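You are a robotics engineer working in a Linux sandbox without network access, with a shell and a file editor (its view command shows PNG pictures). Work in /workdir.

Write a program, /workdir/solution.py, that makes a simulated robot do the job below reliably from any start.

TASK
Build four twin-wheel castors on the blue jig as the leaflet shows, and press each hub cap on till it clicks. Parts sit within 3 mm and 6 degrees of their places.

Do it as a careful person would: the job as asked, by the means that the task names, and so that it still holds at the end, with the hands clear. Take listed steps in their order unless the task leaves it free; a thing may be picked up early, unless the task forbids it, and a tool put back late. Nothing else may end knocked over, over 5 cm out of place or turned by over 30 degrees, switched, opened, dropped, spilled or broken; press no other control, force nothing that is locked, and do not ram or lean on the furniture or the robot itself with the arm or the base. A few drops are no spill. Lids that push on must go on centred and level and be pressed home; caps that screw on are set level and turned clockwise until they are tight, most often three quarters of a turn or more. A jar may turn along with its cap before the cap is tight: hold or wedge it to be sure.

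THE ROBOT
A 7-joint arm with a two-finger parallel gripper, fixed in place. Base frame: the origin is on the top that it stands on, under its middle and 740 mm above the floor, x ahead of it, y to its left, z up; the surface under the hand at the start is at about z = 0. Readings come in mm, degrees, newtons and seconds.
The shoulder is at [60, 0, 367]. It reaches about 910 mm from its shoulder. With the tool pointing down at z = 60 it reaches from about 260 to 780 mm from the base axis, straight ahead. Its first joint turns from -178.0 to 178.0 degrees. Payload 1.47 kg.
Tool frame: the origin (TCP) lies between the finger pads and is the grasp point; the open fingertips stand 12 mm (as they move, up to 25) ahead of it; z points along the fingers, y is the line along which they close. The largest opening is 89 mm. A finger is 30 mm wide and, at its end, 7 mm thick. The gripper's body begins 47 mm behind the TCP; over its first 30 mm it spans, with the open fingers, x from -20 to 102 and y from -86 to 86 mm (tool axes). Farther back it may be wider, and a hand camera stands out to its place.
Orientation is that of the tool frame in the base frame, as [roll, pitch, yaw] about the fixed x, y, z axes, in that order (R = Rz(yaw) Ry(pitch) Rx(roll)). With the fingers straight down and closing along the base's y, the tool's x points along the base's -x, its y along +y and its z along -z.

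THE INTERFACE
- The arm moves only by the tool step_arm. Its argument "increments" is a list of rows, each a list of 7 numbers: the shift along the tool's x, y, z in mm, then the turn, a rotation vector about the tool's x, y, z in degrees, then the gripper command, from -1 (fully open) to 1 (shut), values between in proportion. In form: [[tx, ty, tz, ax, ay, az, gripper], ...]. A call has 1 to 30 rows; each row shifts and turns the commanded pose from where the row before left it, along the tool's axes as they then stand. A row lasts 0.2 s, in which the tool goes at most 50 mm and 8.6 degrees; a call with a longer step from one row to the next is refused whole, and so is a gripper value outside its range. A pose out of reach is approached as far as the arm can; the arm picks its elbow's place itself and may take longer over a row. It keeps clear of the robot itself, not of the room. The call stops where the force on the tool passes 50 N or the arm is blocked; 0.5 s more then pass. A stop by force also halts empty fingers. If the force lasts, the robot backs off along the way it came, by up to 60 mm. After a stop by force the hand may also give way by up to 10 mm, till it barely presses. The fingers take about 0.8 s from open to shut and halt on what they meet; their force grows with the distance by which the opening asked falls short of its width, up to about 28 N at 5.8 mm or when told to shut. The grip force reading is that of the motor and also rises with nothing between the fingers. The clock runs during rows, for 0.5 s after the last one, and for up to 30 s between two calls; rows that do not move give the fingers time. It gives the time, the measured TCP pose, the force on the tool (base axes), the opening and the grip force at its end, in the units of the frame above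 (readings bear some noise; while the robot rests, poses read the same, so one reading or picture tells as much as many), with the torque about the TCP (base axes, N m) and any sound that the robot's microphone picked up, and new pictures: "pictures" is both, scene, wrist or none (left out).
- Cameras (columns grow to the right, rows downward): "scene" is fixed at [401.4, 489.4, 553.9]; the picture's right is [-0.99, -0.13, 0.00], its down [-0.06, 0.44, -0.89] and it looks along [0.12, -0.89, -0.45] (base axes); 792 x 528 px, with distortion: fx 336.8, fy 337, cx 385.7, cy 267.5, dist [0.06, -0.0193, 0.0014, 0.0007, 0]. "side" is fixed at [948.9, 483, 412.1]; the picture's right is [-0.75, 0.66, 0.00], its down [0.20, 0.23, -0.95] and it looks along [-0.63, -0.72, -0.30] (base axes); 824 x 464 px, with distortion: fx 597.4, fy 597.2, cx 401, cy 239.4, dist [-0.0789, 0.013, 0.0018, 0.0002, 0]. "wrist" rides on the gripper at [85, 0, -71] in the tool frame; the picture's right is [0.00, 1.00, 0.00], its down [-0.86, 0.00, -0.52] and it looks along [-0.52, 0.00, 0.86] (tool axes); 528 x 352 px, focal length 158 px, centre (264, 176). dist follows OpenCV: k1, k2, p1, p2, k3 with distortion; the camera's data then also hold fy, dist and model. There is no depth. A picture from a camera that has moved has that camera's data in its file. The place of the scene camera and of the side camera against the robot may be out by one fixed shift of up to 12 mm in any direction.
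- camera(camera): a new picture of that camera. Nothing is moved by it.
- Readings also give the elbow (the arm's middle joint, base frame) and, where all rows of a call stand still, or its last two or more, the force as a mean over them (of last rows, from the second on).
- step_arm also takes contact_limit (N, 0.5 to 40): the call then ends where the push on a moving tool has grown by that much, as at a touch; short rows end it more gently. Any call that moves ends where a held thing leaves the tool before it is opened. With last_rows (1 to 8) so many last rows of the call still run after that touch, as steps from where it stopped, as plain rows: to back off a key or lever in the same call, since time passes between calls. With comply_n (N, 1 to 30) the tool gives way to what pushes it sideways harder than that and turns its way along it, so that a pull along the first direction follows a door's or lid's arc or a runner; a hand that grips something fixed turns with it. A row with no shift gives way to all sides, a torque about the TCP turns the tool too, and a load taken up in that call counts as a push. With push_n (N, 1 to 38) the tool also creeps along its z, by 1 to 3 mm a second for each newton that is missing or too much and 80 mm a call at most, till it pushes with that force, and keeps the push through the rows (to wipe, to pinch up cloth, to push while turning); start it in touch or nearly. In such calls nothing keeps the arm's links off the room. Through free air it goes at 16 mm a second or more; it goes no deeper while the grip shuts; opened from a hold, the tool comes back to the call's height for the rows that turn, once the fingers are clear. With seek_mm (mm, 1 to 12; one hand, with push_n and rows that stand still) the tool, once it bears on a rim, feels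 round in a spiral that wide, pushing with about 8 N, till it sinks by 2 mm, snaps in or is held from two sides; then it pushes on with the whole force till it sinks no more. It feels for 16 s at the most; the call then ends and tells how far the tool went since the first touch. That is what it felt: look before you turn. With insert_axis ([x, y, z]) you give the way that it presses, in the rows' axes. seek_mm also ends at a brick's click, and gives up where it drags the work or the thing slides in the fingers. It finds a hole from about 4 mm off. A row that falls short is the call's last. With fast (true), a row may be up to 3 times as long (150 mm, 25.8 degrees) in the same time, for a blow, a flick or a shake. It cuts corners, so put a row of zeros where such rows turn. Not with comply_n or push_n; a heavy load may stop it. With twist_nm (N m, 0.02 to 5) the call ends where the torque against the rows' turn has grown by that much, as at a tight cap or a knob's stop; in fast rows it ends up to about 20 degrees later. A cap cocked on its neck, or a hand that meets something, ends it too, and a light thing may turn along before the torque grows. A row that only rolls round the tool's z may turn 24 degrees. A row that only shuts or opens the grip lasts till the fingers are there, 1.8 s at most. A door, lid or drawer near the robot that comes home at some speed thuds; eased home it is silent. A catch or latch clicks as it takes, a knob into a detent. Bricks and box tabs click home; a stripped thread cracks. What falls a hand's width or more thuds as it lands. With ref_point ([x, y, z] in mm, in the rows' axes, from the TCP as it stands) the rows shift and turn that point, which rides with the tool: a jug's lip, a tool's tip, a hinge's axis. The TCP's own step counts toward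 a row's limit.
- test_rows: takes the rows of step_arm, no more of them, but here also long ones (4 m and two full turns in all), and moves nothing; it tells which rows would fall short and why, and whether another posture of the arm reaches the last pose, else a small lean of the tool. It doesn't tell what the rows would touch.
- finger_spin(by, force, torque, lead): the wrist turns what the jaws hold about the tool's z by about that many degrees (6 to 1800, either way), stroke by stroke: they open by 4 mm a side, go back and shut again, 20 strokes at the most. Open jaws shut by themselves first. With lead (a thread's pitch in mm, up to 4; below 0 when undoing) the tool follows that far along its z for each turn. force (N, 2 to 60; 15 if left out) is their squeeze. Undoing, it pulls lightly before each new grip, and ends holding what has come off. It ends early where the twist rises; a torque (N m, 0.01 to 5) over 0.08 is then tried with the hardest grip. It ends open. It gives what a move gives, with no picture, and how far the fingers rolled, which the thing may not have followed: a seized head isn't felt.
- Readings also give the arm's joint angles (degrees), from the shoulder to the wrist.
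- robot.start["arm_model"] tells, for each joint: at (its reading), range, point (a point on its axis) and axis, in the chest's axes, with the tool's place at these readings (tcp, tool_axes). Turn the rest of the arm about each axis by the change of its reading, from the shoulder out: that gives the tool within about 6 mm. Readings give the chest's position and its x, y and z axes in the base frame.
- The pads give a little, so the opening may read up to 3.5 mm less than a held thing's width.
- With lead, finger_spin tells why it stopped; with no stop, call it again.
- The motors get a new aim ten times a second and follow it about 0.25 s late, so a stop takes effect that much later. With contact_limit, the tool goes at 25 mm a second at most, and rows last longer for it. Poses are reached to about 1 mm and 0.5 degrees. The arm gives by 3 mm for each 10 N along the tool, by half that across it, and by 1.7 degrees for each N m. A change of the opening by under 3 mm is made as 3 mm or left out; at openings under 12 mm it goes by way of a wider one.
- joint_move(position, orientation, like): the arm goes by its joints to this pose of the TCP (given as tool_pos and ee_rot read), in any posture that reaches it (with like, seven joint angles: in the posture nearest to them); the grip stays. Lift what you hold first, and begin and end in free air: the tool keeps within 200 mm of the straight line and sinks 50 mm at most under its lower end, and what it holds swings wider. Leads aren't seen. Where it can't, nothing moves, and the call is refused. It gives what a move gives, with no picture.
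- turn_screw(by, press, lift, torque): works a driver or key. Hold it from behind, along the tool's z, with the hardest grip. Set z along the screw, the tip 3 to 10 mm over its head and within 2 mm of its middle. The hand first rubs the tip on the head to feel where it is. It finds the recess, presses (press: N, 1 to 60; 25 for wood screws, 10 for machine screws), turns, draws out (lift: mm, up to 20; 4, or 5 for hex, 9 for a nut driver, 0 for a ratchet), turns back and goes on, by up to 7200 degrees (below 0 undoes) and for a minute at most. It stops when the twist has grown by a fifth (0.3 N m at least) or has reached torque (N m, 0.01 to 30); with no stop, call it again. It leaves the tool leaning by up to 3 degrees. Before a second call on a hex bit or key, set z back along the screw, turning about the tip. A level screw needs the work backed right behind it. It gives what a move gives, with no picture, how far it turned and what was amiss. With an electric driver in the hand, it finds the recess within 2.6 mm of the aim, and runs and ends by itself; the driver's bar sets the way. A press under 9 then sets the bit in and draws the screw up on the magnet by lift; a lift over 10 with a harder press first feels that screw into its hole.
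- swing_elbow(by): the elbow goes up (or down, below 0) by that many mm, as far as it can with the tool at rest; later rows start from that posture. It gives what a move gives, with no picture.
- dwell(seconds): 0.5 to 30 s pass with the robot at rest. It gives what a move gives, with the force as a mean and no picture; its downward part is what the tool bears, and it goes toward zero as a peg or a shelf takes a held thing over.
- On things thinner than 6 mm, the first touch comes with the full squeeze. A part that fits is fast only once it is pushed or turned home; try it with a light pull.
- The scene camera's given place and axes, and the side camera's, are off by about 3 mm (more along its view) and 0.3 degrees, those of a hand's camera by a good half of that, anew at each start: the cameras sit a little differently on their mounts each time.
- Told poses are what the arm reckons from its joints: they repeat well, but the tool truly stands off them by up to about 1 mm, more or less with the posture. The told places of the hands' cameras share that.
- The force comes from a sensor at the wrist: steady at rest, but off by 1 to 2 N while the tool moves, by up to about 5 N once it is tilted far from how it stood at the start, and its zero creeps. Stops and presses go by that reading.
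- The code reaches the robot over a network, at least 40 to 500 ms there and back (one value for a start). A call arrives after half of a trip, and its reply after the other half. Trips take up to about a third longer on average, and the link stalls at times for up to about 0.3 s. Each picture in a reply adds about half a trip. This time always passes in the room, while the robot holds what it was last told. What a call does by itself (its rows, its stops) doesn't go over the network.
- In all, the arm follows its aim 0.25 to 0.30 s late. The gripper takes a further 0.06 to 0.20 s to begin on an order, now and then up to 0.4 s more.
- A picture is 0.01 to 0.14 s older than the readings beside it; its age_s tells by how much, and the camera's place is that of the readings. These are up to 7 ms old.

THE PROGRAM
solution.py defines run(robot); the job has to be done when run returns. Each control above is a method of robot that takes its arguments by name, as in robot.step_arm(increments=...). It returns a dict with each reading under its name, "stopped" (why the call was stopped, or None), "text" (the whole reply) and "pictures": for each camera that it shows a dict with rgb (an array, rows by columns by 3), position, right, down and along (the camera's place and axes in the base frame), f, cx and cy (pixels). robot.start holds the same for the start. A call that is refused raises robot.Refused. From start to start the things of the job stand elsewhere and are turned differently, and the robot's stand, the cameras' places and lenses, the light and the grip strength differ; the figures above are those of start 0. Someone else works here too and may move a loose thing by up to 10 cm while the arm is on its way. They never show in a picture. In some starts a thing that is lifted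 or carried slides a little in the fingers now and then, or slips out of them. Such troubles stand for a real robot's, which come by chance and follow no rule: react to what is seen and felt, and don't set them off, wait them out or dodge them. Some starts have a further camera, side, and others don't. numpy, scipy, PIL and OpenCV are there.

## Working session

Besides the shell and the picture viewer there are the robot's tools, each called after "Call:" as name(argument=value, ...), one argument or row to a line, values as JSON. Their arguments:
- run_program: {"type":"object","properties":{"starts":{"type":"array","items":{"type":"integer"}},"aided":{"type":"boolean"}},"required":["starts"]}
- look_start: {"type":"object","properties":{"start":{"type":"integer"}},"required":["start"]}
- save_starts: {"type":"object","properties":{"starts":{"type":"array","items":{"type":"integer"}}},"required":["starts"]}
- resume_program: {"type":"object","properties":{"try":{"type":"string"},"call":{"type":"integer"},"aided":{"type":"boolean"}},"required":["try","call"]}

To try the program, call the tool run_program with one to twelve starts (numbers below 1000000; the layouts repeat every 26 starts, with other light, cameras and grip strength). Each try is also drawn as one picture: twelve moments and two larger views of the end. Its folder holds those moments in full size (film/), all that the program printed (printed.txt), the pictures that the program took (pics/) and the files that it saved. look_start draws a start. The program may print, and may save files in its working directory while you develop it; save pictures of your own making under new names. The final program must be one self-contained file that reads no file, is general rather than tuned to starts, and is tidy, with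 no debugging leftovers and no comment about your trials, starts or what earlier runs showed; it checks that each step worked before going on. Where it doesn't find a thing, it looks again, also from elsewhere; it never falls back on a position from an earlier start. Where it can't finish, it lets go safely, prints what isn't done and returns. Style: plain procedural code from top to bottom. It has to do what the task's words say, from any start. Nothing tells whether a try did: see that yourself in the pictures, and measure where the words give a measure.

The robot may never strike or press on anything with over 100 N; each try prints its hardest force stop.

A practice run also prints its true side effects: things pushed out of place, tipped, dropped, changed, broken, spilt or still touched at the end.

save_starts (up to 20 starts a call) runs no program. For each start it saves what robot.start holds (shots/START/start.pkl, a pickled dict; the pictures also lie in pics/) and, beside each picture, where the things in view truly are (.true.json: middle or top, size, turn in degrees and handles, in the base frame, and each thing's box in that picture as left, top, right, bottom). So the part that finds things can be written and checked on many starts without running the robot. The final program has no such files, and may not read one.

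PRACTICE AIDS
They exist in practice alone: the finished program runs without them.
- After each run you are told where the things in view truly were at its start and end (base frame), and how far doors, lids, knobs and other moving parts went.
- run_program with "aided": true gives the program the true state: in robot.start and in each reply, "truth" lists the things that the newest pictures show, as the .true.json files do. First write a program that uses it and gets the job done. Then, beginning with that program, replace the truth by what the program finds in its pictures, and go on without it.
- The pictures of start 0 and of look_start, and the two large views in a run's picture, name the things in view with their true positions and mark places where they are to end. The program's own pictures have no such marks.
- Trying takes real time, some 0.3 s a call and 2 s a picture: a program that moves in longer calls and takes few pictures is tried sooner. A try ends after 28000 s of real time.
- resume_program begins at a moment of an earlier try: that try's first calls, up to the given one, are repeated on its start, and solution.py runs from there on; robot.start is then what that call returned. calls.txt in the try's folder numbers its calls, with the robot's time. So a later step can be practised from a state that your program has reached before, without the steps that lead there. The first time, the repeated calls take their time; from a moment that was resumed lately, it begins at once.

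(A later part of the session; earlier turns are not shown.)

Call:
run_program(
  starts=[1,2,4,5,6,7,8,9,10,11,12,13],
)

```text
start 1: the program ran to its end; ended at 37 s after 24 calls; force stops 0; side effects: none; picture: runs/011_start1/film.png
truly, at the start (base frame, mm): axle pin middle [607.0, 354.0, 39.0], turned -151.0 degrees; orange wheel middle [479.0, 274.0, 17.0], turned -57.0 degrees; orange wheel middle [559.0, 184.0, 17.0], turned -135.0 degrees; castor body middle [627.0, 115.0, 18.0], turned -135.0 degrees; axle pin middle [163.0, -99.0, 39.0], turned -135.0 degrees; orange wheel middle [238.0, 124.0, 8.0], turned 67.0 degrees; orange wheel middle [339.0, -35.0, 17.0], turned -135.0 degrees; castor body middle [420.0, -126.0, 18.0], turned -62.0 degrees; axle pin middle [614.0, 410.0, 39.0], turned 44.0 degrees; orange wheel middle [560.0, 298.0, 17.0], turned -135.0 degrees; orange wheel middle [711.0, 144.0, 17.0], turned -59.0 degrees; castor body middle [738.0, 239.0, 18.0], turned 45.0 degrees; axle pin middle [255.0, -154.0, 39.0], turned -122.0 degrees; orange wheel middle [225.0, -37.0, 17.0], turned -135.0 degrees; orange wheel middle [281.0, -93.0, 17.0], turned -135.0 degrees; castor body middle [345.0, -167.0, 18.0], turned -135.0 degrees
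truly, at the end (base frame, mm): axle pin middle [607.0, 354.0, 39.0], turned -151.0 degrees; orange wheel middle [479.0, 274.0, 17.0], turned -57.0 degrees; orange wheel middle [559.0, 184.0, 17.0], turned -135.0 degrees; castor body middle [627.0, 115.0, 18.0], turned -135.0 degrees; axle pin middle [163.0, -99.0, 39.0], turned -135.0 degrees; orange wheel middle [238.0, 124.0, 8.0], turned 67.0 degrees; orange wheel middle [339.0, -35.0, 17.0], turned -135.0 degrees; castor body middle [420.0, -126.0, 18.0], turned -62.0 degrees; axle pin middle [614.0, 410.0, 39.0], turned 44.0 degrees; orange wheel middle [560.0, 298.0, 17.0], turned -135.0 degrees; orange wheel middle [711.0, 144.0, 17.0], turned -59.0 degrees; castor body middle [738.0, 239.0, 18.0], turned 45.0 degrees; axle pin middle [255.0, -154.0, 39.0], turned -122.0 degrees; orange wheel middle [225.0, -37.0, 17.0], turned -135.0 degrees; orange wheel middle [281.0, -93.0, 17.0], turned -135.0 degrees; castor body middle [345.0, -167.0, 18.0], turned -135.0 degrees
bench [458.9  63.1] -45.19 fix [-1.06  0.51 -4.24] [ 0.04 -0.04 -0.01] match [0.83]
8 views; time 36.6 cpu 1.6

start 2: the program ran to its end; ended at 37 s after 24 calls; force stops 0; side effects: none; picture: runs/011_start2/film.png
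truly, at the start (base frame, mm): axle pin middle [724.0, -91.0, 8.0], turned -9.0 degrees; orange wheel middle [510.0, 7.0, 8.0], turned 167.0 degrees; orange wheel middle [525.0, -265.0, 17.0], turned 180.0 degrees; castor body middle [524.0, -362.0, 18.0], turned -180.0 degrees; axle pin middle [45.0, -185.0, 39.0], turned 180.0 degrees; orange wheel middle [254.0, -136.0, 15.0], turned -25.0 degrees; orange wheel middle [215.0, -265.0, 17.0], turned 180.0 degrees; castor body middle [221.0, -368.0, 18.0], turned 158.0 degrees; axle pin middle [736.0, -210.0, 39.0], turned 155.0 degrees; orange wheel middle [659.0, -125.0, 13.0], turned -166.0 degrees; orange wheel middle [610.0, -233.0, 17.0], turned -10.0 degrees; castor body middle [615.0, -328.0, 18.0], turned 108.0 degrees; axle pin middle [45.0, -245.0, 39.0], turned 180.0 degrees; orange wheel middle [133.0, -185.0, 17.0], turned 180.0 degrees; orange wheel middle [133.0, -265.0, 17.0], turned 180.0 degrees; castor body middle [106.0, -377.0, 18.0], turned 10.0 degrees
truly, at the end (base frame, mm): axle pin middle [724.0, -91.0, 8.0], turned -9.0 degrees; orange wheel middle [510.0, 7.0, 8.0], turned 167.0 degrees; orange wheel middle [525.0, -265.0, 17.0], turned 180.0 degrees; castor body middle [524.0, -362.0, 18.0], turned -180.0 degrees; axle pin middle [45.0, -185.0, 39.0], turned 180.0 degrees; orange wheel middle [254.0, -136.0, 15.0], turned -25.0 degrees; orange wheel middle [215.0, -265.0, 17.0], turned 180.0 degrees; castor body middle [221.0, -368.0, 18.0], turned 158.0 degrees; axle pin middle [736.0, -210.0, 39.0], turned 155.0 degrees; orange wheel middle [659.0, -125.0, 13.0], turned -166.0 degrees; orange wheel middle [610.0, -233.0, 17.0], turned -10.0 degrees; castor body middle [615.0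, -328.0, 18.0], turned 108.0 degrees; axle pin middle [45.0, -245.0, 39.0], turned 180.0 degrees; orange wheel middle [133.0, -185.0, 17.0], turned 180.0 degrees; orange wheel middle [133.0, -265.0, 17.0], turned 180.0 degrees; castor body middle [106.0, -377.0, 18.0], turned 10.0 degrees
bench [ 371.  -280.2] -90.06 fix [-0.33  0.68 -6.28] [ 0.06 -0.   -0.  ] match [0.8]
8 views; time 36.4 cpu 1.6

start 4: the program ran to its end; ended at 34 s after 24 calls; force stops 0; side effects: none; picture: runs/011_start4/film.png
truly, at the start (base frame, mm): axle pin middle [167.0, 538.0, 39.0], turned -163.0 degrees; orange wheel middle [185.0, 325.0, 17.0], turned -90.0 degrees; orange wheel middle [293.0, 481.0, 17.0], turned -177.0 degrees; castor body middle [362.0, 324.0, 18.0], turned -90.0 degrees; axle pin middle [185.0, -155.0, 39.0], turned -90.0 degrees; orange wheel middle [196.0, 36.0, 17.0], turned -103.0 degrees; orange wheel middle [265.0, 15.0, 17.0], turned -90.0 degrees; castor body middle [375.0, 17.0, 18.0], turned 100.0 degrees; axle pin middle [322.0, 582.0, 8.0], turned -164.0 degrees; orange wheel middle [176.0, 418.0, 17.0], turned -135.0 degrees; orange wheel middle [276.0, 342.0, 17.0], turned 33.0 degrees; castor body middle [362.0, 412.0, 18.0], turned -90.0 degrees; axle pin middle [269.0, -161.0, 39.0], turned 60.0 degrees; orange wheel middle [185.0, -67.0, 17.0], turned -90.0 degrees; orange wheel middle [265.0, -67.0, 17.0], turned -90.0 degrees; castor body middle [362.0, -74.0, 18.0], turned -90.0 degrees
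truly, at the end (base frame, mm): axle pin middle [167.0, 538.0, 39.0], turned -163.0 degrees; orange wheel middle [185.0, 325.0, 17.0], turned -90.0 degrees; orange wheel middle [293.0, 481.0, 17.0], turned -177.0 degrees; castor body middle [362.0, 324.0, 18.0], turned -90.0 degrees; axle pin middle [185.0, -155.0, 39.0], turned -90.0 degrees; orange wheel middle [196.0, 36.0, 17.0], turned -103.0 degrees; orange wheel middle [265.0, 15.0, 17.0], turned -90.0 degrees; castor body middle [375.0, 17.0, 18.0], turned 100.0 degrees; axle pin middle [322.0, 582.0, 8.0], turned -164.0 degrees; orange wheel middle [176.0, 418.0, 17.0], turned -135.0 degrees; orange wheel middle [276.0, 342.0, 17.0], turned 33.0 degrees; castor body middle [362.0, 412.0, 18.0], turned -90.0 degrees; axle pin middle [269.0, -161.0, 39.0], turned 60.0 degrees; orange wheel middle [185.0, -67.0, 17.0], turned -90.0 degrees; orange wheel middle [265.0, -67.0, 17.0], turned -90.0 degrees; castor body middle [362.0, -74.0, 18.0], turned -90.0 degrees
bench [280.1 170.7] -0.17 fix [ 0.49  1.15 -0.67] [-0.05  0.02  0.  ] match [0.79]
8 views; time 34.0 cpu 1.7

start 5: the program ran to its end; ended at 38 s after 24 calls; force stops 0; side effects: none; picture: runs/011_start5/film.png
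truly, at the start (base frame, mm): axle pin middle [152.0, 486.0, 39.0], turned 101.0 degrees; orange wheel middle [147.0, 330.0, 17.0], turned 99.0 degrees; orange wheel middle [275.0, 334.0, 17.0], turned 174.0 degrees; castor body middle [362.0, 324.0, 18.0], turned -90.0 degrees; axle pin middle [185.0, -155.0, 39.0], turned -90.0 degrees; orange wheel middle [157.0, 45.0, 17.0], turned 180.0 degrees; orange wheel middle [265.0, 15.0, 17.0], turned -90.0 degrees; castor body middle [362.0, 14.0, 18.0], turned -90.0 degrees; axle pin middle [251.0, 584.0, 8.0], turned 171.0 degrees; orange wheel middle [129.0, 402.0, 14.0], turned -94.0 degrees; orange wheel middle [265.0, 407.0, 17.0], turned -90.0 degrees; castor body middle [384.0, 409.0, 18.0], turned 142.0 degrees; axle pin middle [245.0, -155.0, 39.0], turned -90.0 degrees; orange wheel middle [185.0, -67.0, 17.0], turned -90.0 degrees; orange wheel middle [265.0, -67.0, 17.0], turned -90.0 degrees; castor body middle [362.0, -74.0, 18.0], turned -90.0 degrees
truly, at the end (base frame, mm): axle pin middle [152.0, 486.0, 39.0], turned 101.0 degrees; orange wheel middle [147.0, 330.0, 17.0], turned 99.0 degrees; orange wheel middle [275.0, 334.0, 17.0], turned 174.0 degrees; castor body middle [362.0, 324.0, 18.0], turned -90.0 degrees; axle pin middle [185.0, -155.0, 39.0], turned -90.0 degrees; orange wheel middle [157.0, 45.0, 17.0], turned 180.0 degrees; orange wheel middle [265.0, 15.0, 17.0], turned -90.0 degrees; castor body middle [362.0, 14.0, 18.0], turned -90.0 degrees; axle pin middle [251.0, 584.0, 8.0], turned 171.0 degrees; orange wheel middle [129.0, 402.0, 14.0], turned -94.0 degrees; orange wheel middle [265.0, 407.0, 17.0], turned -90.0 degrees; castor body middle [384.0, 409.0, 18.0],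 turned 142.0 degrees; axle pin middle [245.0, -155.0, 39.0], turned -90.0 degrees; orange wheel middle [185.0, -67.0, 17.0], turned -90.0 degrees; orange wheel middle [265.0, -67.0, 17.0], turned -90.0 degrees; castor body middle [362.0, -74.0, 18.0], turned -90.0 degrees
bench [279.6 170. ] -0.05 fix [-0.41  0.74 -3.69] [ 0.02 -0.02 -0.  ] match [0.82]
8 views; time 38.0 cpu 1.6

start 6: the program ran to its end; ended at 39 s after 24 calls; force stops 0; side effects: none; picture: runs/011_start6/film.png
truly, at the start (base frame, mm): axle pin middle [211.0, 335.0, 39.0], turned 99.0 degrees; orange wheel middle [185.0, 125.0, 17.0], turned -90.0 degrees; orange wheel middle [312.0, 322.0, 17.0], turned 114.0 degrees; castor body middle [362.0, 124.0, 18.0], turned -90.0 degrees; axle pin middle [185.0, -355.0, 39.0], turned -90.0 degrees; orange wheel middle [132.0, -157.0, 15.0], turned -178.0 degrees; orange wheel middle [265.0, -185.0, 17.0], turned -90.0 degrees; castor body middle [358.0, -193.0, 18.0], turned 155.0 degrees; axle pin middle [152.0, 334.0, 39.0], turned 114.0 degrees; orange wheel middle [145.0, 244.0, 17.0], turned -155.0 degrees; orange wheel middle [265.0, 207.0, 17.0], turned -90.0 degrees; castor body middle [362.0, 212.0, 18.0], turned -90.0 degrees; axle pin middle [245.0, -355.0, 39.0], turned -90.0 degrees; orange wheel middle [185.0, -267.0, 17.0], turned -90.0 degrees; orange wheel middle [265.0, -267.0, 17.0], turned -90.0 degrees; castor body middle [362.0, -274.0, 18.0], turned -90.0 degrees
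truly, at the end (base frame, mm): axle pin middle [211.0, 335.0, 39.0], turned 99.0 degrees; orange wheel middle [185.0, 125.0, 17.0], turned -90.0 degrees; orange wheel middle [312.0, 322.0, 17.0], turned 114.0 degrees; castor body middle [362.0, 124.0, 18.0], turned -90.0 degrees; axle pin middle [185.0, -355.0, 39.0], turned -90.0 degrees; orange wheel middle [132.0, -157.0, 15.0], turned -178.0 degrees; orange wheel middle [265.0, -185.0, 17.0], turned -90.0 degrees; castor body middle [358.0, -193.0, 18.0], turned 155.0 degrees; axle pin middle [152.0, 334.0, 39.0], turned 114.0 degrees; orange wheel middle [145.0, 244.0, 17.0], turned -155.0 degrees; orange wheel middle [265.0, 207.0, 17.0], turned -90.0 degrees; castor body middle [362.0, 212.0, 18.0], turned -90.0 degrees; axle pin middle [245.0, -355.0, 39.0], turned -90.0 degrees; orange wheel middle [185.0, -267.0, 17.0], turned -90.0 degrees; orange wheel middle [265.0, -267.0, 17.0], turned -90.0 degrees; castor body middle [362.0, -274.0, 18.0], turned -90.0 degrees
bench [279.6 -28.7] -0.15 fix [ 0.25  1.74 -5.7 ] [-0.01  0.01  0.  ] match [0.82]
8 views; time 38.2 cpu 1.7

start 7: the program ran to its end; ended at 35 s after 24 calls; force stops 0; side effects: none; picture: runs/011_start7/film.png
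truly, at the start (base frame, mm): axle pin middle [541.0, 121.0, 39.0], turned -169.0 degrees; orange wheel middle [295.0, 163.0, 8.0], turned -58.0 degrees; orange wheel middle [417.0, 42.0, 17.0], turned -135.0 degrees; castor body middle [485.0, -27.0, 18.0], turned -135.0 degrees; axle pin middle [21.0, -240.0, 39.0], turned -135.0 degrees; orange wheel middle [163.0, -53.0, 17.0], turned -135.0 degrees; orange wheel middle [181.0, -133.0, 17.0], turned -59.0 degrees; castor body middle [302.0, -245.0, 18.0], turned -139.0 degrees; axle pin middle [477.0, 254.0, 39.0], turned -42.0 degrees; orange wheel middle [419.0, 157.0, 17.0], turned -135.0 degrees; orange wheel middle [475.0, 100.0, 17.0], turned -135.0 degrees; castor body middle [562.0, 38.0, 18.0], turned -55.0 degrees; axle pin middle [64.0, -283.0, 39.0], turned -135.0 degrees; orange wheel middle [83.0, -178.0, 17.0], turned -135.0 degrees; orange wheel middle [140.0, -235.0, 17.0], turned -135.0 degrees; castor body middle [204.0, -316.0, 18.0], turned 52.0 degrees
truly, at the end (base frame, mm): axle pin middle [541.0, 121.0, 39.0], turned -169.0 degrees; orange wheel middle [295.0, 163.0, 8.0], turned -58.0 degrees; orange wheel middle [417.0, 42.0, 17.0], turned -135.0 degrees; castor body middle [485.0, -27.0, 18.0], turned -135.0 degrees; axle pin middle [21.0, -240.0, 39.0], turned -135.0 degrees; orange wheel middle [163.0, -53.0, 17.0], turned -135.0 degrees; orange wheel middle [181.0, -133.0, 17.0], turned -59.0 degrees; castor body middle [302.0, -245.0, 18.0], turned -139.0 degrees; axle pin middle [477.0, 254.0, 39.0], turned -42.0 degrees; orange wheel middle [419.0, 157.0, 17.0], turned -135.0 degrees; orange wheel middle [475.0, 100.0, 17.0], turned -135.0 degrees; castor body middle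 [562.0, 38.0, 18.0], turned -55.0 degrees; axle pin middle [64.0, -283.0, 39.0], turned -135.0 degrees; orange wheel middle [83.0, -178.0, 17.0], turned -135.0 degrees; orange wheel middle [140.0, -235.0, 17.0], turned -135.0 degrees; castor body middle [204.0, -316.0, 18.0], turned 52.0 degrees
bench [319.5 -78.4] -45.2 fix [ 0.21  2.49 -2.06] [-0.08  0.   -0.  ] match [0.8]
8 views; time 34.4 cpu 1.7

start 8: the program ran to its end; ended at 33 s after 24 calls; force stops 0; side effects: none; picture: runs/011_start8/film.png
truly, at the start (base frame, mm): axle pin middle [687.0, -329.0, 39.0], turned -60.0 degrees; orange wheel middle [486.0, 5.0, 8.0], turned 151.0 degrees; orange wheel middle [525.0, -265.0, 17.0], turned 180.0 degrees; castor body middle [528.0, -352.0, 18.0], turned 24.0 degrees; axle pin middle [45.0, -185.0, 39.0], turned 180.0 degrees; orange wheel middle [215.0, -185.0, 17.0], turned 180.0 degrees; orange wheel middle [215.0, -265.0, 17.0], turned 180.0 degrees; castor body middle [211.0, -351.0, 18.0], turned 32.0 degrees; axle pin middle [732.0, -298.0, 39.0], turned 20.0 degrees; orange wheel middle [607.0, -185.0, 17.0], turned 180.0 degrees; orange wheel middle [607.0, -265.0, 17.0], turned 180.0 degrees; castor body middle [612.0, -362.0, 18.0], turned -180.0 degrees; axle pin middle [8.0, -279.0, 39.0], turned -154.0 degrees; orange wheel middle [133.0, -185.0, 17.0], turned 180.0 degrees; orange wheel middle [133.0, -265.0, 17.0], turned 180.0 degrees; castor body middle [126.0, -362.0, 18.0], turned -180.0 degrees
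truly, at the end (base frame, mm): axle pin middle [687.0, -329.0, 39.0], turned -60.0 degrees; orange wheel middle [486.0, 5.0, 8.0], turned 151.0 degrees; orange wheel middle [525.0, -265.0, 17.0], turned 180.0 degrees; castor body middle [528.0, -352.0, 18.0], turned 24.0 degrees; axle pin middle [45.0, -185.0, 39.0], turned 180.0 degrees; orange wheel middle [215.0, -185.0, 17.0], turned 180.0 degrees; orange wheel middle [215.0, -265.0, 17.0], turned 180.0 degrees; castor body middle [211.0, -351.0, 18.0], turned 32.0 degrees; axle pin middle [732.0, -298.0, 39.0], turned 20.0 degrees; orange wheel middle [607.0, -185.0, 17.0], turned 180.0 degrees; orange wheel middle [607.0, -265.0, 17.0], turned 180.0 degrees; castor body middle [612.0, -362.0, 18.0], turned -180.0 degrees; axle pin middle [8.0, -279.0, 39.0], turned -154.0 degrees; orange wheel middle [133.0, -185.0, 17.0], turned 180.0 degrees; orange wheel middle [133.0, -265.0, 17.0], turned 180.0 degrees; castor body middle [126.0, -362.0, 18.0], turned -180.0 degrees
bench [ 369.  -279.6] -90.1 fix [ 0.23  0.84 -4.06] [0.01 0.   0.  ] match [0.81]
8 views; time 33.2 cpu 1.6

start 9: the program ran to its end; ended at 35 s after 24 calls; force stops 0; side effects: none; picture: runs/011_start9/film.png
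truly, at the start (base frame, mm): axle pin middle [254.0, 237.0, 39.0], turned 38.0 degrees; orange wheel middle [166.0, 48.0, 17.0], turned -81.0 degrees; orange wheel middle [265.0, 25.0, 17.0], turned -90.0 degrees; castor body middle [406.0, -42.0, 18.0], turned 180.0 degrees; axle pin middle [185.0, -455.0, 39.0], turned -90.0 degrees; orange wheel middle [120.0, -249.0, 13.0], turned -146.0 degrees; orange wheel middle [278.0, -276.0, 17.0], turned 133.0 degrees; castor body middle [356.0, -272.0, 18.0], turned -174.0 degrees; axle pin middle [245.0, 195.0, 39.0], turned -90.0 degrees; orange wheel middle [173.0, 169.0, 17.0], turned -50.0 degrees; orange wheel middle [280.0, 128.0, 17.0], turned 167.0 degrees; castor body middle [381.0, 105.0, 18.0], turned 64.0 degrees; axle pin middle [288.0, -496.0, 39.0], turned 30.0 degrees; orange wheel middle [185.0, -367.0, 17.0], turned -90.0 degrees; orange wheel middle [265.0, -367.0, 17.0], turned -90.0 degrees; castor body middle [362.0, -374.0, 18.0], turned -90.0 degrees
truly, at the end (base frame, mm): axle pin middle [254.0, 237.0, 39.0], turned 38.0 degrees; orange wheel middle [166.0, 48.0, 17.0], turned -81.0 degrees; orange wheel middle [265.0, 25.0, 17.0], turned -90.0 degrees; castor body middle [406.0, -42.0, 18.0], turned 180.0 degrees; axle pin middle [185.0, -455.0, 39.0], turned -90.0 degrees; orange wheel middle [120.0, -249.0, 13.0], turned -146.0 degrees; orange wheel middle [278.0, -276.0, 17.0], turned 133.0 degrees; castor body middle [356.0, -272.0, 18.0], turned -174.0 degrees; axle pin middle [245.0, 195.0, 39.0], turned -90.0 degrees; orange wheel middle [173.0, 169.0, 17.0], turned -50.0 degrees; orange wheel middle [280.0, 128.0, 17.0], turned 167.0 degrees; castor body middle [381.0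, 105.0, 18.0], turned 64.0 degrees; axle pin middle [288.0, -496.0, 39.0], turned 30.0 degrees; orange wheel middle [185.0, -367.0, 17.0], turned -90.0 degrees; orange wheel middle [265.0, -367.0, 17.0], turned -90.0 degrees; castor body middle [362.0, -374.0, 18.0], turned -90.0 degrees
bench [ 279.6 -129.2] -0.1 fix [ 1.25  0.92 -4.66] [0.02 0.06 0.02] match [0.79]
8 views; time 34.9 cpu 1.6

start 10: the program ran to its end; ended at 35 s after 24 calls; force stops 0; side effects: none; picture: runs/011_start10/film.png
truly, at the start (base frame, mm): axle pin middle [772.0, 244.0, 39.0], turned -114.0 degrees; orange wheel middle [502.0, 240.0, 17.0], turned -135.0 degrees; orange wheel middle [559.0, 184.0, 17.0], turned -135.0 degrees; castor body middle [627.0, 115.0, 18.0], turned -135.0 degrees; axle pin middle [163.0, -99.0, 39.0], turned -135.0 degrees; orange wheel middle [283.0, 21.0, 17.0], turned -135.0 degrees; orange wheel middle [339.0, -35.0, 17.0], turned -135.0 degrees; castor body middle [407.0, -105.0, 18.0], turned -135.0 degrees; axle pin middle [579.0, 368.0, 39.0], turned 104.0 degrees; orange wheel middle [612.0, 439.0, 13.0], turned 62.0 degrees; orange wheel middle [617.0, 242.0, 17.0], turned -135.0 degrees; castor body middle [742.0, 179.0, 18.0], turned 132.0 degrees; axle pin middle [205.0, -141.0, 39.0], turned -135.0 degrees; orange wheel middle [225.0, -37.0, 17.0], turned -135.0 degrees; orange wheel middle [281.0, -93.0, 17.0], turned -135.0 degrees; castor body middle [358.0, -178.0, 18.0], turned -7.0 degrees
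truly, at the end (base frame, mm): axle pin middle [772.0, 244.0, 39.0], turned -114.0 degrees; orange wheel middle [502.0, 240.0, 17.0], turned -135.0 degrees; orange wheel middle [559.0, 184.0, 17.0], turned -135.0 degrees; castor body middle [627.0, 115.0, 18.0], turned -135.0 degrees; axle pin middle [163.0, -99.0, 39.0], turned -135.0 degrees; orange wheel middle [283.0, 21.0, 17.0], turned -135.0 degrees; orange wheel middle [339.0, -35.0, 17.0], turned -135.0 degrees; castor body middle [407.0, -105.0, 18.0], turned -135.0 degrees; axle pin middle [579.0, 368.0, 39.0], turned 104.0 degrees; orange wheel middle [612.0, 439.0, 13.0], turned 62.0 degrees; orange wheel middle [617.0, 242.0, 17.0], turned -135.0 degrees; castor body middle [742.0, 179.0, 18.0], turned 132.0 degrees; axle pin middle [205.0, -141.0, 39.0], turned -135.0 degrees; orange wheel middle [225.0, -37.0, 17.0], turned -135.0 degrees; orange wheel middle [281.0, -93.0, 17.0], turned -135.0 degrees; castor body middle [358.0, -178.0, 18.0], turned -7.0 degrees
bench [459.6  63.4] -44.85 fix [ 0.05  0.67 -5.19] [0.05 0.   0.  ] match [0.77]
8 views; time 35.0 cpu 1.6

start 11: the program ran to its end; ended at 33 s after 24 calls; force stops 0; side effects: none; picture: runs/011_start11/film.png
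truly, at the start (base frame, mm): axle pin middle [545.0, 328.0, 39.0], turned 126.0 degrees; orange wheel middle [478.0, 259.0, 17.0], turned 88.0 degrees; orange wheel middle [559.0, 184.0, 17.0], turned -135.0 degrees; castor body middle [627.0, 115.0, 18.0], turned -135.0 degrees; axle pin middle [163.0, -99.0, 39.0], turned -135.0 degrees; orange wheel middle [283.0, 21.0, 17.0], turned -135.0 degrees; orange wheel middle [345.0, -28.0, 17.0], turned 156.0 degrees; castor body middle [407.0, -105.0, 18.0], turned -135.0 degrees; axle pin middle [656.0, 381.0, 39.0], turned -93.0 degrees; orange wheel middle [577.0, 400.0, 13.0], turned -108.0 degrees; orange wheel middle [619.0, 314.0, 17.0], turned 98.0 degrees; castor body middle [659.0, 208.0, 18.0], turned -78.0 degrees; axle pin middle [205.0, -141.0, 39.0], turned -135.0 degrees; orange wheel middle [225.0, -37.0, 17.0], turned -135.0 degrees; orange wheel middle [281.0, -93.0, 17.0], turned -135.0 degrees; castor body middle [327.0, -147.0, 18.0], turned 125.0 degrees
truly, at the end (base frame, mm): axle pin middle [545.0, 328.0, 39.0], turned 126.0 degrees; orange wheel middle [478.0, 259.0, 17.0], turned 88.0 degrees; orange wheel middle [559.0, 184.0, 17.0], turned -135.0 degrees; castor body middle [627.0, 115.0, 18.0], turned -135.0 degrees; axle pin middle [163.0, -99.0, 39.0], turned -135.0 degrees; orange wheel middle [283.0, 21.0, 17.0], turned -135.0 degrees; orange wheel middle [345.0, -28.0, 17.0], turned 156.0 degrees; castor body middle [407.0, -105.0, 18.0], turned -135.0 degrees; axle pin middle [656.0, 381.0, 39.0], turned -93.0 degrees; orange wheel middle [577.0, 400.0, 13.0], turned -108.0 degrees; orange wheel middle [619.0, 314.0, 17.0], turned 98.0 degrees; castor body middle [659.0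, 208.0, 18.0], turned -78.0 degrees; axle pin middle [205.0, -141.0, 39.0], turned -135.0 degrees; orange wheel middle [225.0, -37.0, 17.0], turned -135.0 degrees; orange wheel middle [281.0, -93.0, 17.0], turned -135.0 degrees; castor body middle [327.0, -147.0, 18.0], turned 125.0 degrees
bench [461.7  64.2] -45.13 fix [-0.45  1.7  -6.03] [ 0.02 -0.02 -0.  ] match [0.79]
8 views; time 33.0 cpu 1.7

start 12: the program ran to its end; ended at 46 s after 24 calls; force stops 0; side effects: none; picture: runs/011_start12/film.png
truly, at the start (base frame, mm): axle pin middle [84.0, 449.0, 8.0], turned -81.0 degrees; orange wheel middle [65.0, 353.0, 8.0], turned -167.0 degrees; orange wheel middle [265.0, 325.0, 17.0], turned -90.0 degrees; castor body middle [362.0, 324.0, 18.0], turned -90.0 degrees; axle pin middle [185.0, -155.0, 39.0], turned -90.0 degrees; orange wheel middle [185.0, 15.0, 17.0], turned -90.0 degrees; orange wheel middle [265.0, 15.0, 17.0], turned -90.0 degrees; castor body middle [360.0, 10.0, 18.0], turned 168.0 degrees; axle pin middle [245.0, 495.0, 39.0], turned -90.0 degrees; orange wheel middle [221.0, 430.0, 17.0], turned 109.0 degrees; orange wheel middle [125.0, 541.0, 13.0], turned -171.0 degrees; castor body middle [317.0, 419.0, 18.0], turned -108.0 degrees; axle pin middle [245.0, -155.0, 39.0], turned -90.0 degrees; orange wheel middle [185.0, -67.0, 17.0], turned -90.0 degrees; orange wheel middle [265.0, -67.0, 17.0], turned -90.0 degrees; castor body middle [362.0, -74.0, 18.0], turned -90.0 degrees
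truly, at the end (base frame, mm): axle pin middle [84.0, 449.0, 8.0], turned -81.0 degrees; orange wheel middle [65.0, 353.0, 8.0], turned -167.0 degrees; orange wheel middle [265.0, 325.0, 17.0], turned -90.0 degrees; castor body middle [362.0, 324.0, 18.0], turned -90.0 degrees; axle pin middle [185.0, -155.0, 39.0], turned -90.0 degrees; orange wheel middle [185.0, 15.0, 17.0], turned -90.0 degrees; orange wheel middle [265.0, 15.0, 17.0], turned -90.0 degrees; castor body middle [360.0, 10.0, 18.0], turned 168.0 degrees; axle pin middle [245.0, 495.0, 39.0], turned -90.0 degrees; orange wheel middle [221.0, 430.0, 17.0], turned 109.0 degrees; orange wheel middle [125.0, 541.0, 13.0], turned -171.0 degrees; castor body middle [317.0, 419.0, 18.0], turned -108.0 degrees; axle pin middle [245.0, -155.0, 39.0], turned -90.0 degrees; orange wheel middle [185.0, -67.0, 17.0], turned -90.0 degrees; orange wheel middle [265.0, -67.0, 17.0], turned -90.0 degrees; castor body middle [362.0, -74.0, 18.0], turned -90.0 degrees
bench [279.7 170.7] -0.13 fix [-0.05  1.23 -3.97] [-0.01  0.    0.  ] match [0.8]
8 views; time 44.8 cpu 1.7

start 13: the program ran to its end; ended at 35 s after 24 calls; force stops 0; side effects: none; picture: runs/011_start13/film.png
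truly, at the start (base frame, mm): axle pin middle [220.0, -17.0, 39.0], turned -126.0 degrees; orange wheel middle [135.0, -177.0, 15.0], turned -31.0 degrees; orange wheel middle [295.0, -192.0, 17.0], turned 40.0 degrees; castor body middle [386.0, -175.0, 18.0], turned 23.0 degrees; axle pin middle [185.0, -655.0, 39.0], turned -90.0 degrees; orange wheel middle [125.0, -440.0, 13.0], turned -5.0 degrees; orange wheel middle [261.0, -460.0, 17.0], turned 85.0 degrees; castor body middle [362.0, -486.0, 18.0], turned -90.0 degrees; axle pin middle [238.0, 32.0, 39.0], turned 136.0 degrees; orange wheel middle [199.0, -90.0, 17.0], turned 177.0 degrees; orange wheel middle [303.0, 28.0, 17.0], turned 25.0 degrees; castor body middle [391.0, -62.0, 18.0], turned -27.0 degrees; axle pin middle [245.0, -655.0, 39.0], turned -90.0 degrees; orange wheel middle [185.0, -567.0, 17.0], turned -90.0 degrees; orange wheel middle [265.0, -567.0, 17.0], turned -90.0 degrees; castor body middle [362.0, -574.0, 18.0], turned -90.0 degrees
truly, at the end (base frame, mm): axle pin middle [220.0, -17.0, 39.0], turned -126.0 degrees; orange wheel middle [135.0, -177.0, 15.0], turned -31.0 degrees; orange wheel middle [295.0, -192.0, 17.0], turned 40.0 degrees; castor body middle [386.0, -175.0, 18.0], turned 23.0 degrees; axle pin middle [185.0, -655.0, 39.0], turned -90.0 degrees; orange wheel middle [125.0, -440.0, 13.0], turned -5.0 degrees; orange wheel middle [261.0, -460.0, 17.0], turned 85.0 degrees; castor body middle [362.0, -486.0, 18.0], turned -90.0 degrees; axle pin middle [238.0, 32.0, 39.0], turned 136.0 degrees; orange wheel middle [199.0, -90.0, 17.0], turned 177.0 degrees; orange wheel middle [303.0, 28.0, 17.0], turned 25.0 degrees; castor body middle [391.0, -62.0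, 18.0], turned -27.0 degrees; axle pin middle [245.0, -655.0, 39.0], turned -90.0 degrees; orange wheel middle [185.0, -567.0, 17.0], turned -90.0 degrees; orange wheel middle [265.0, -567.0, 17.0], turned -90.0 degrees; castor body middle [362.0, -574.0, 18.0], turned -90.0 degrees
bench [ 279.5 -330.2] -0.09 fix [ 0.84  1.72 -4.53] [-0.01  0.03  0.01] match [0.8]
8 views; time 35.1 cpu 1.7
```

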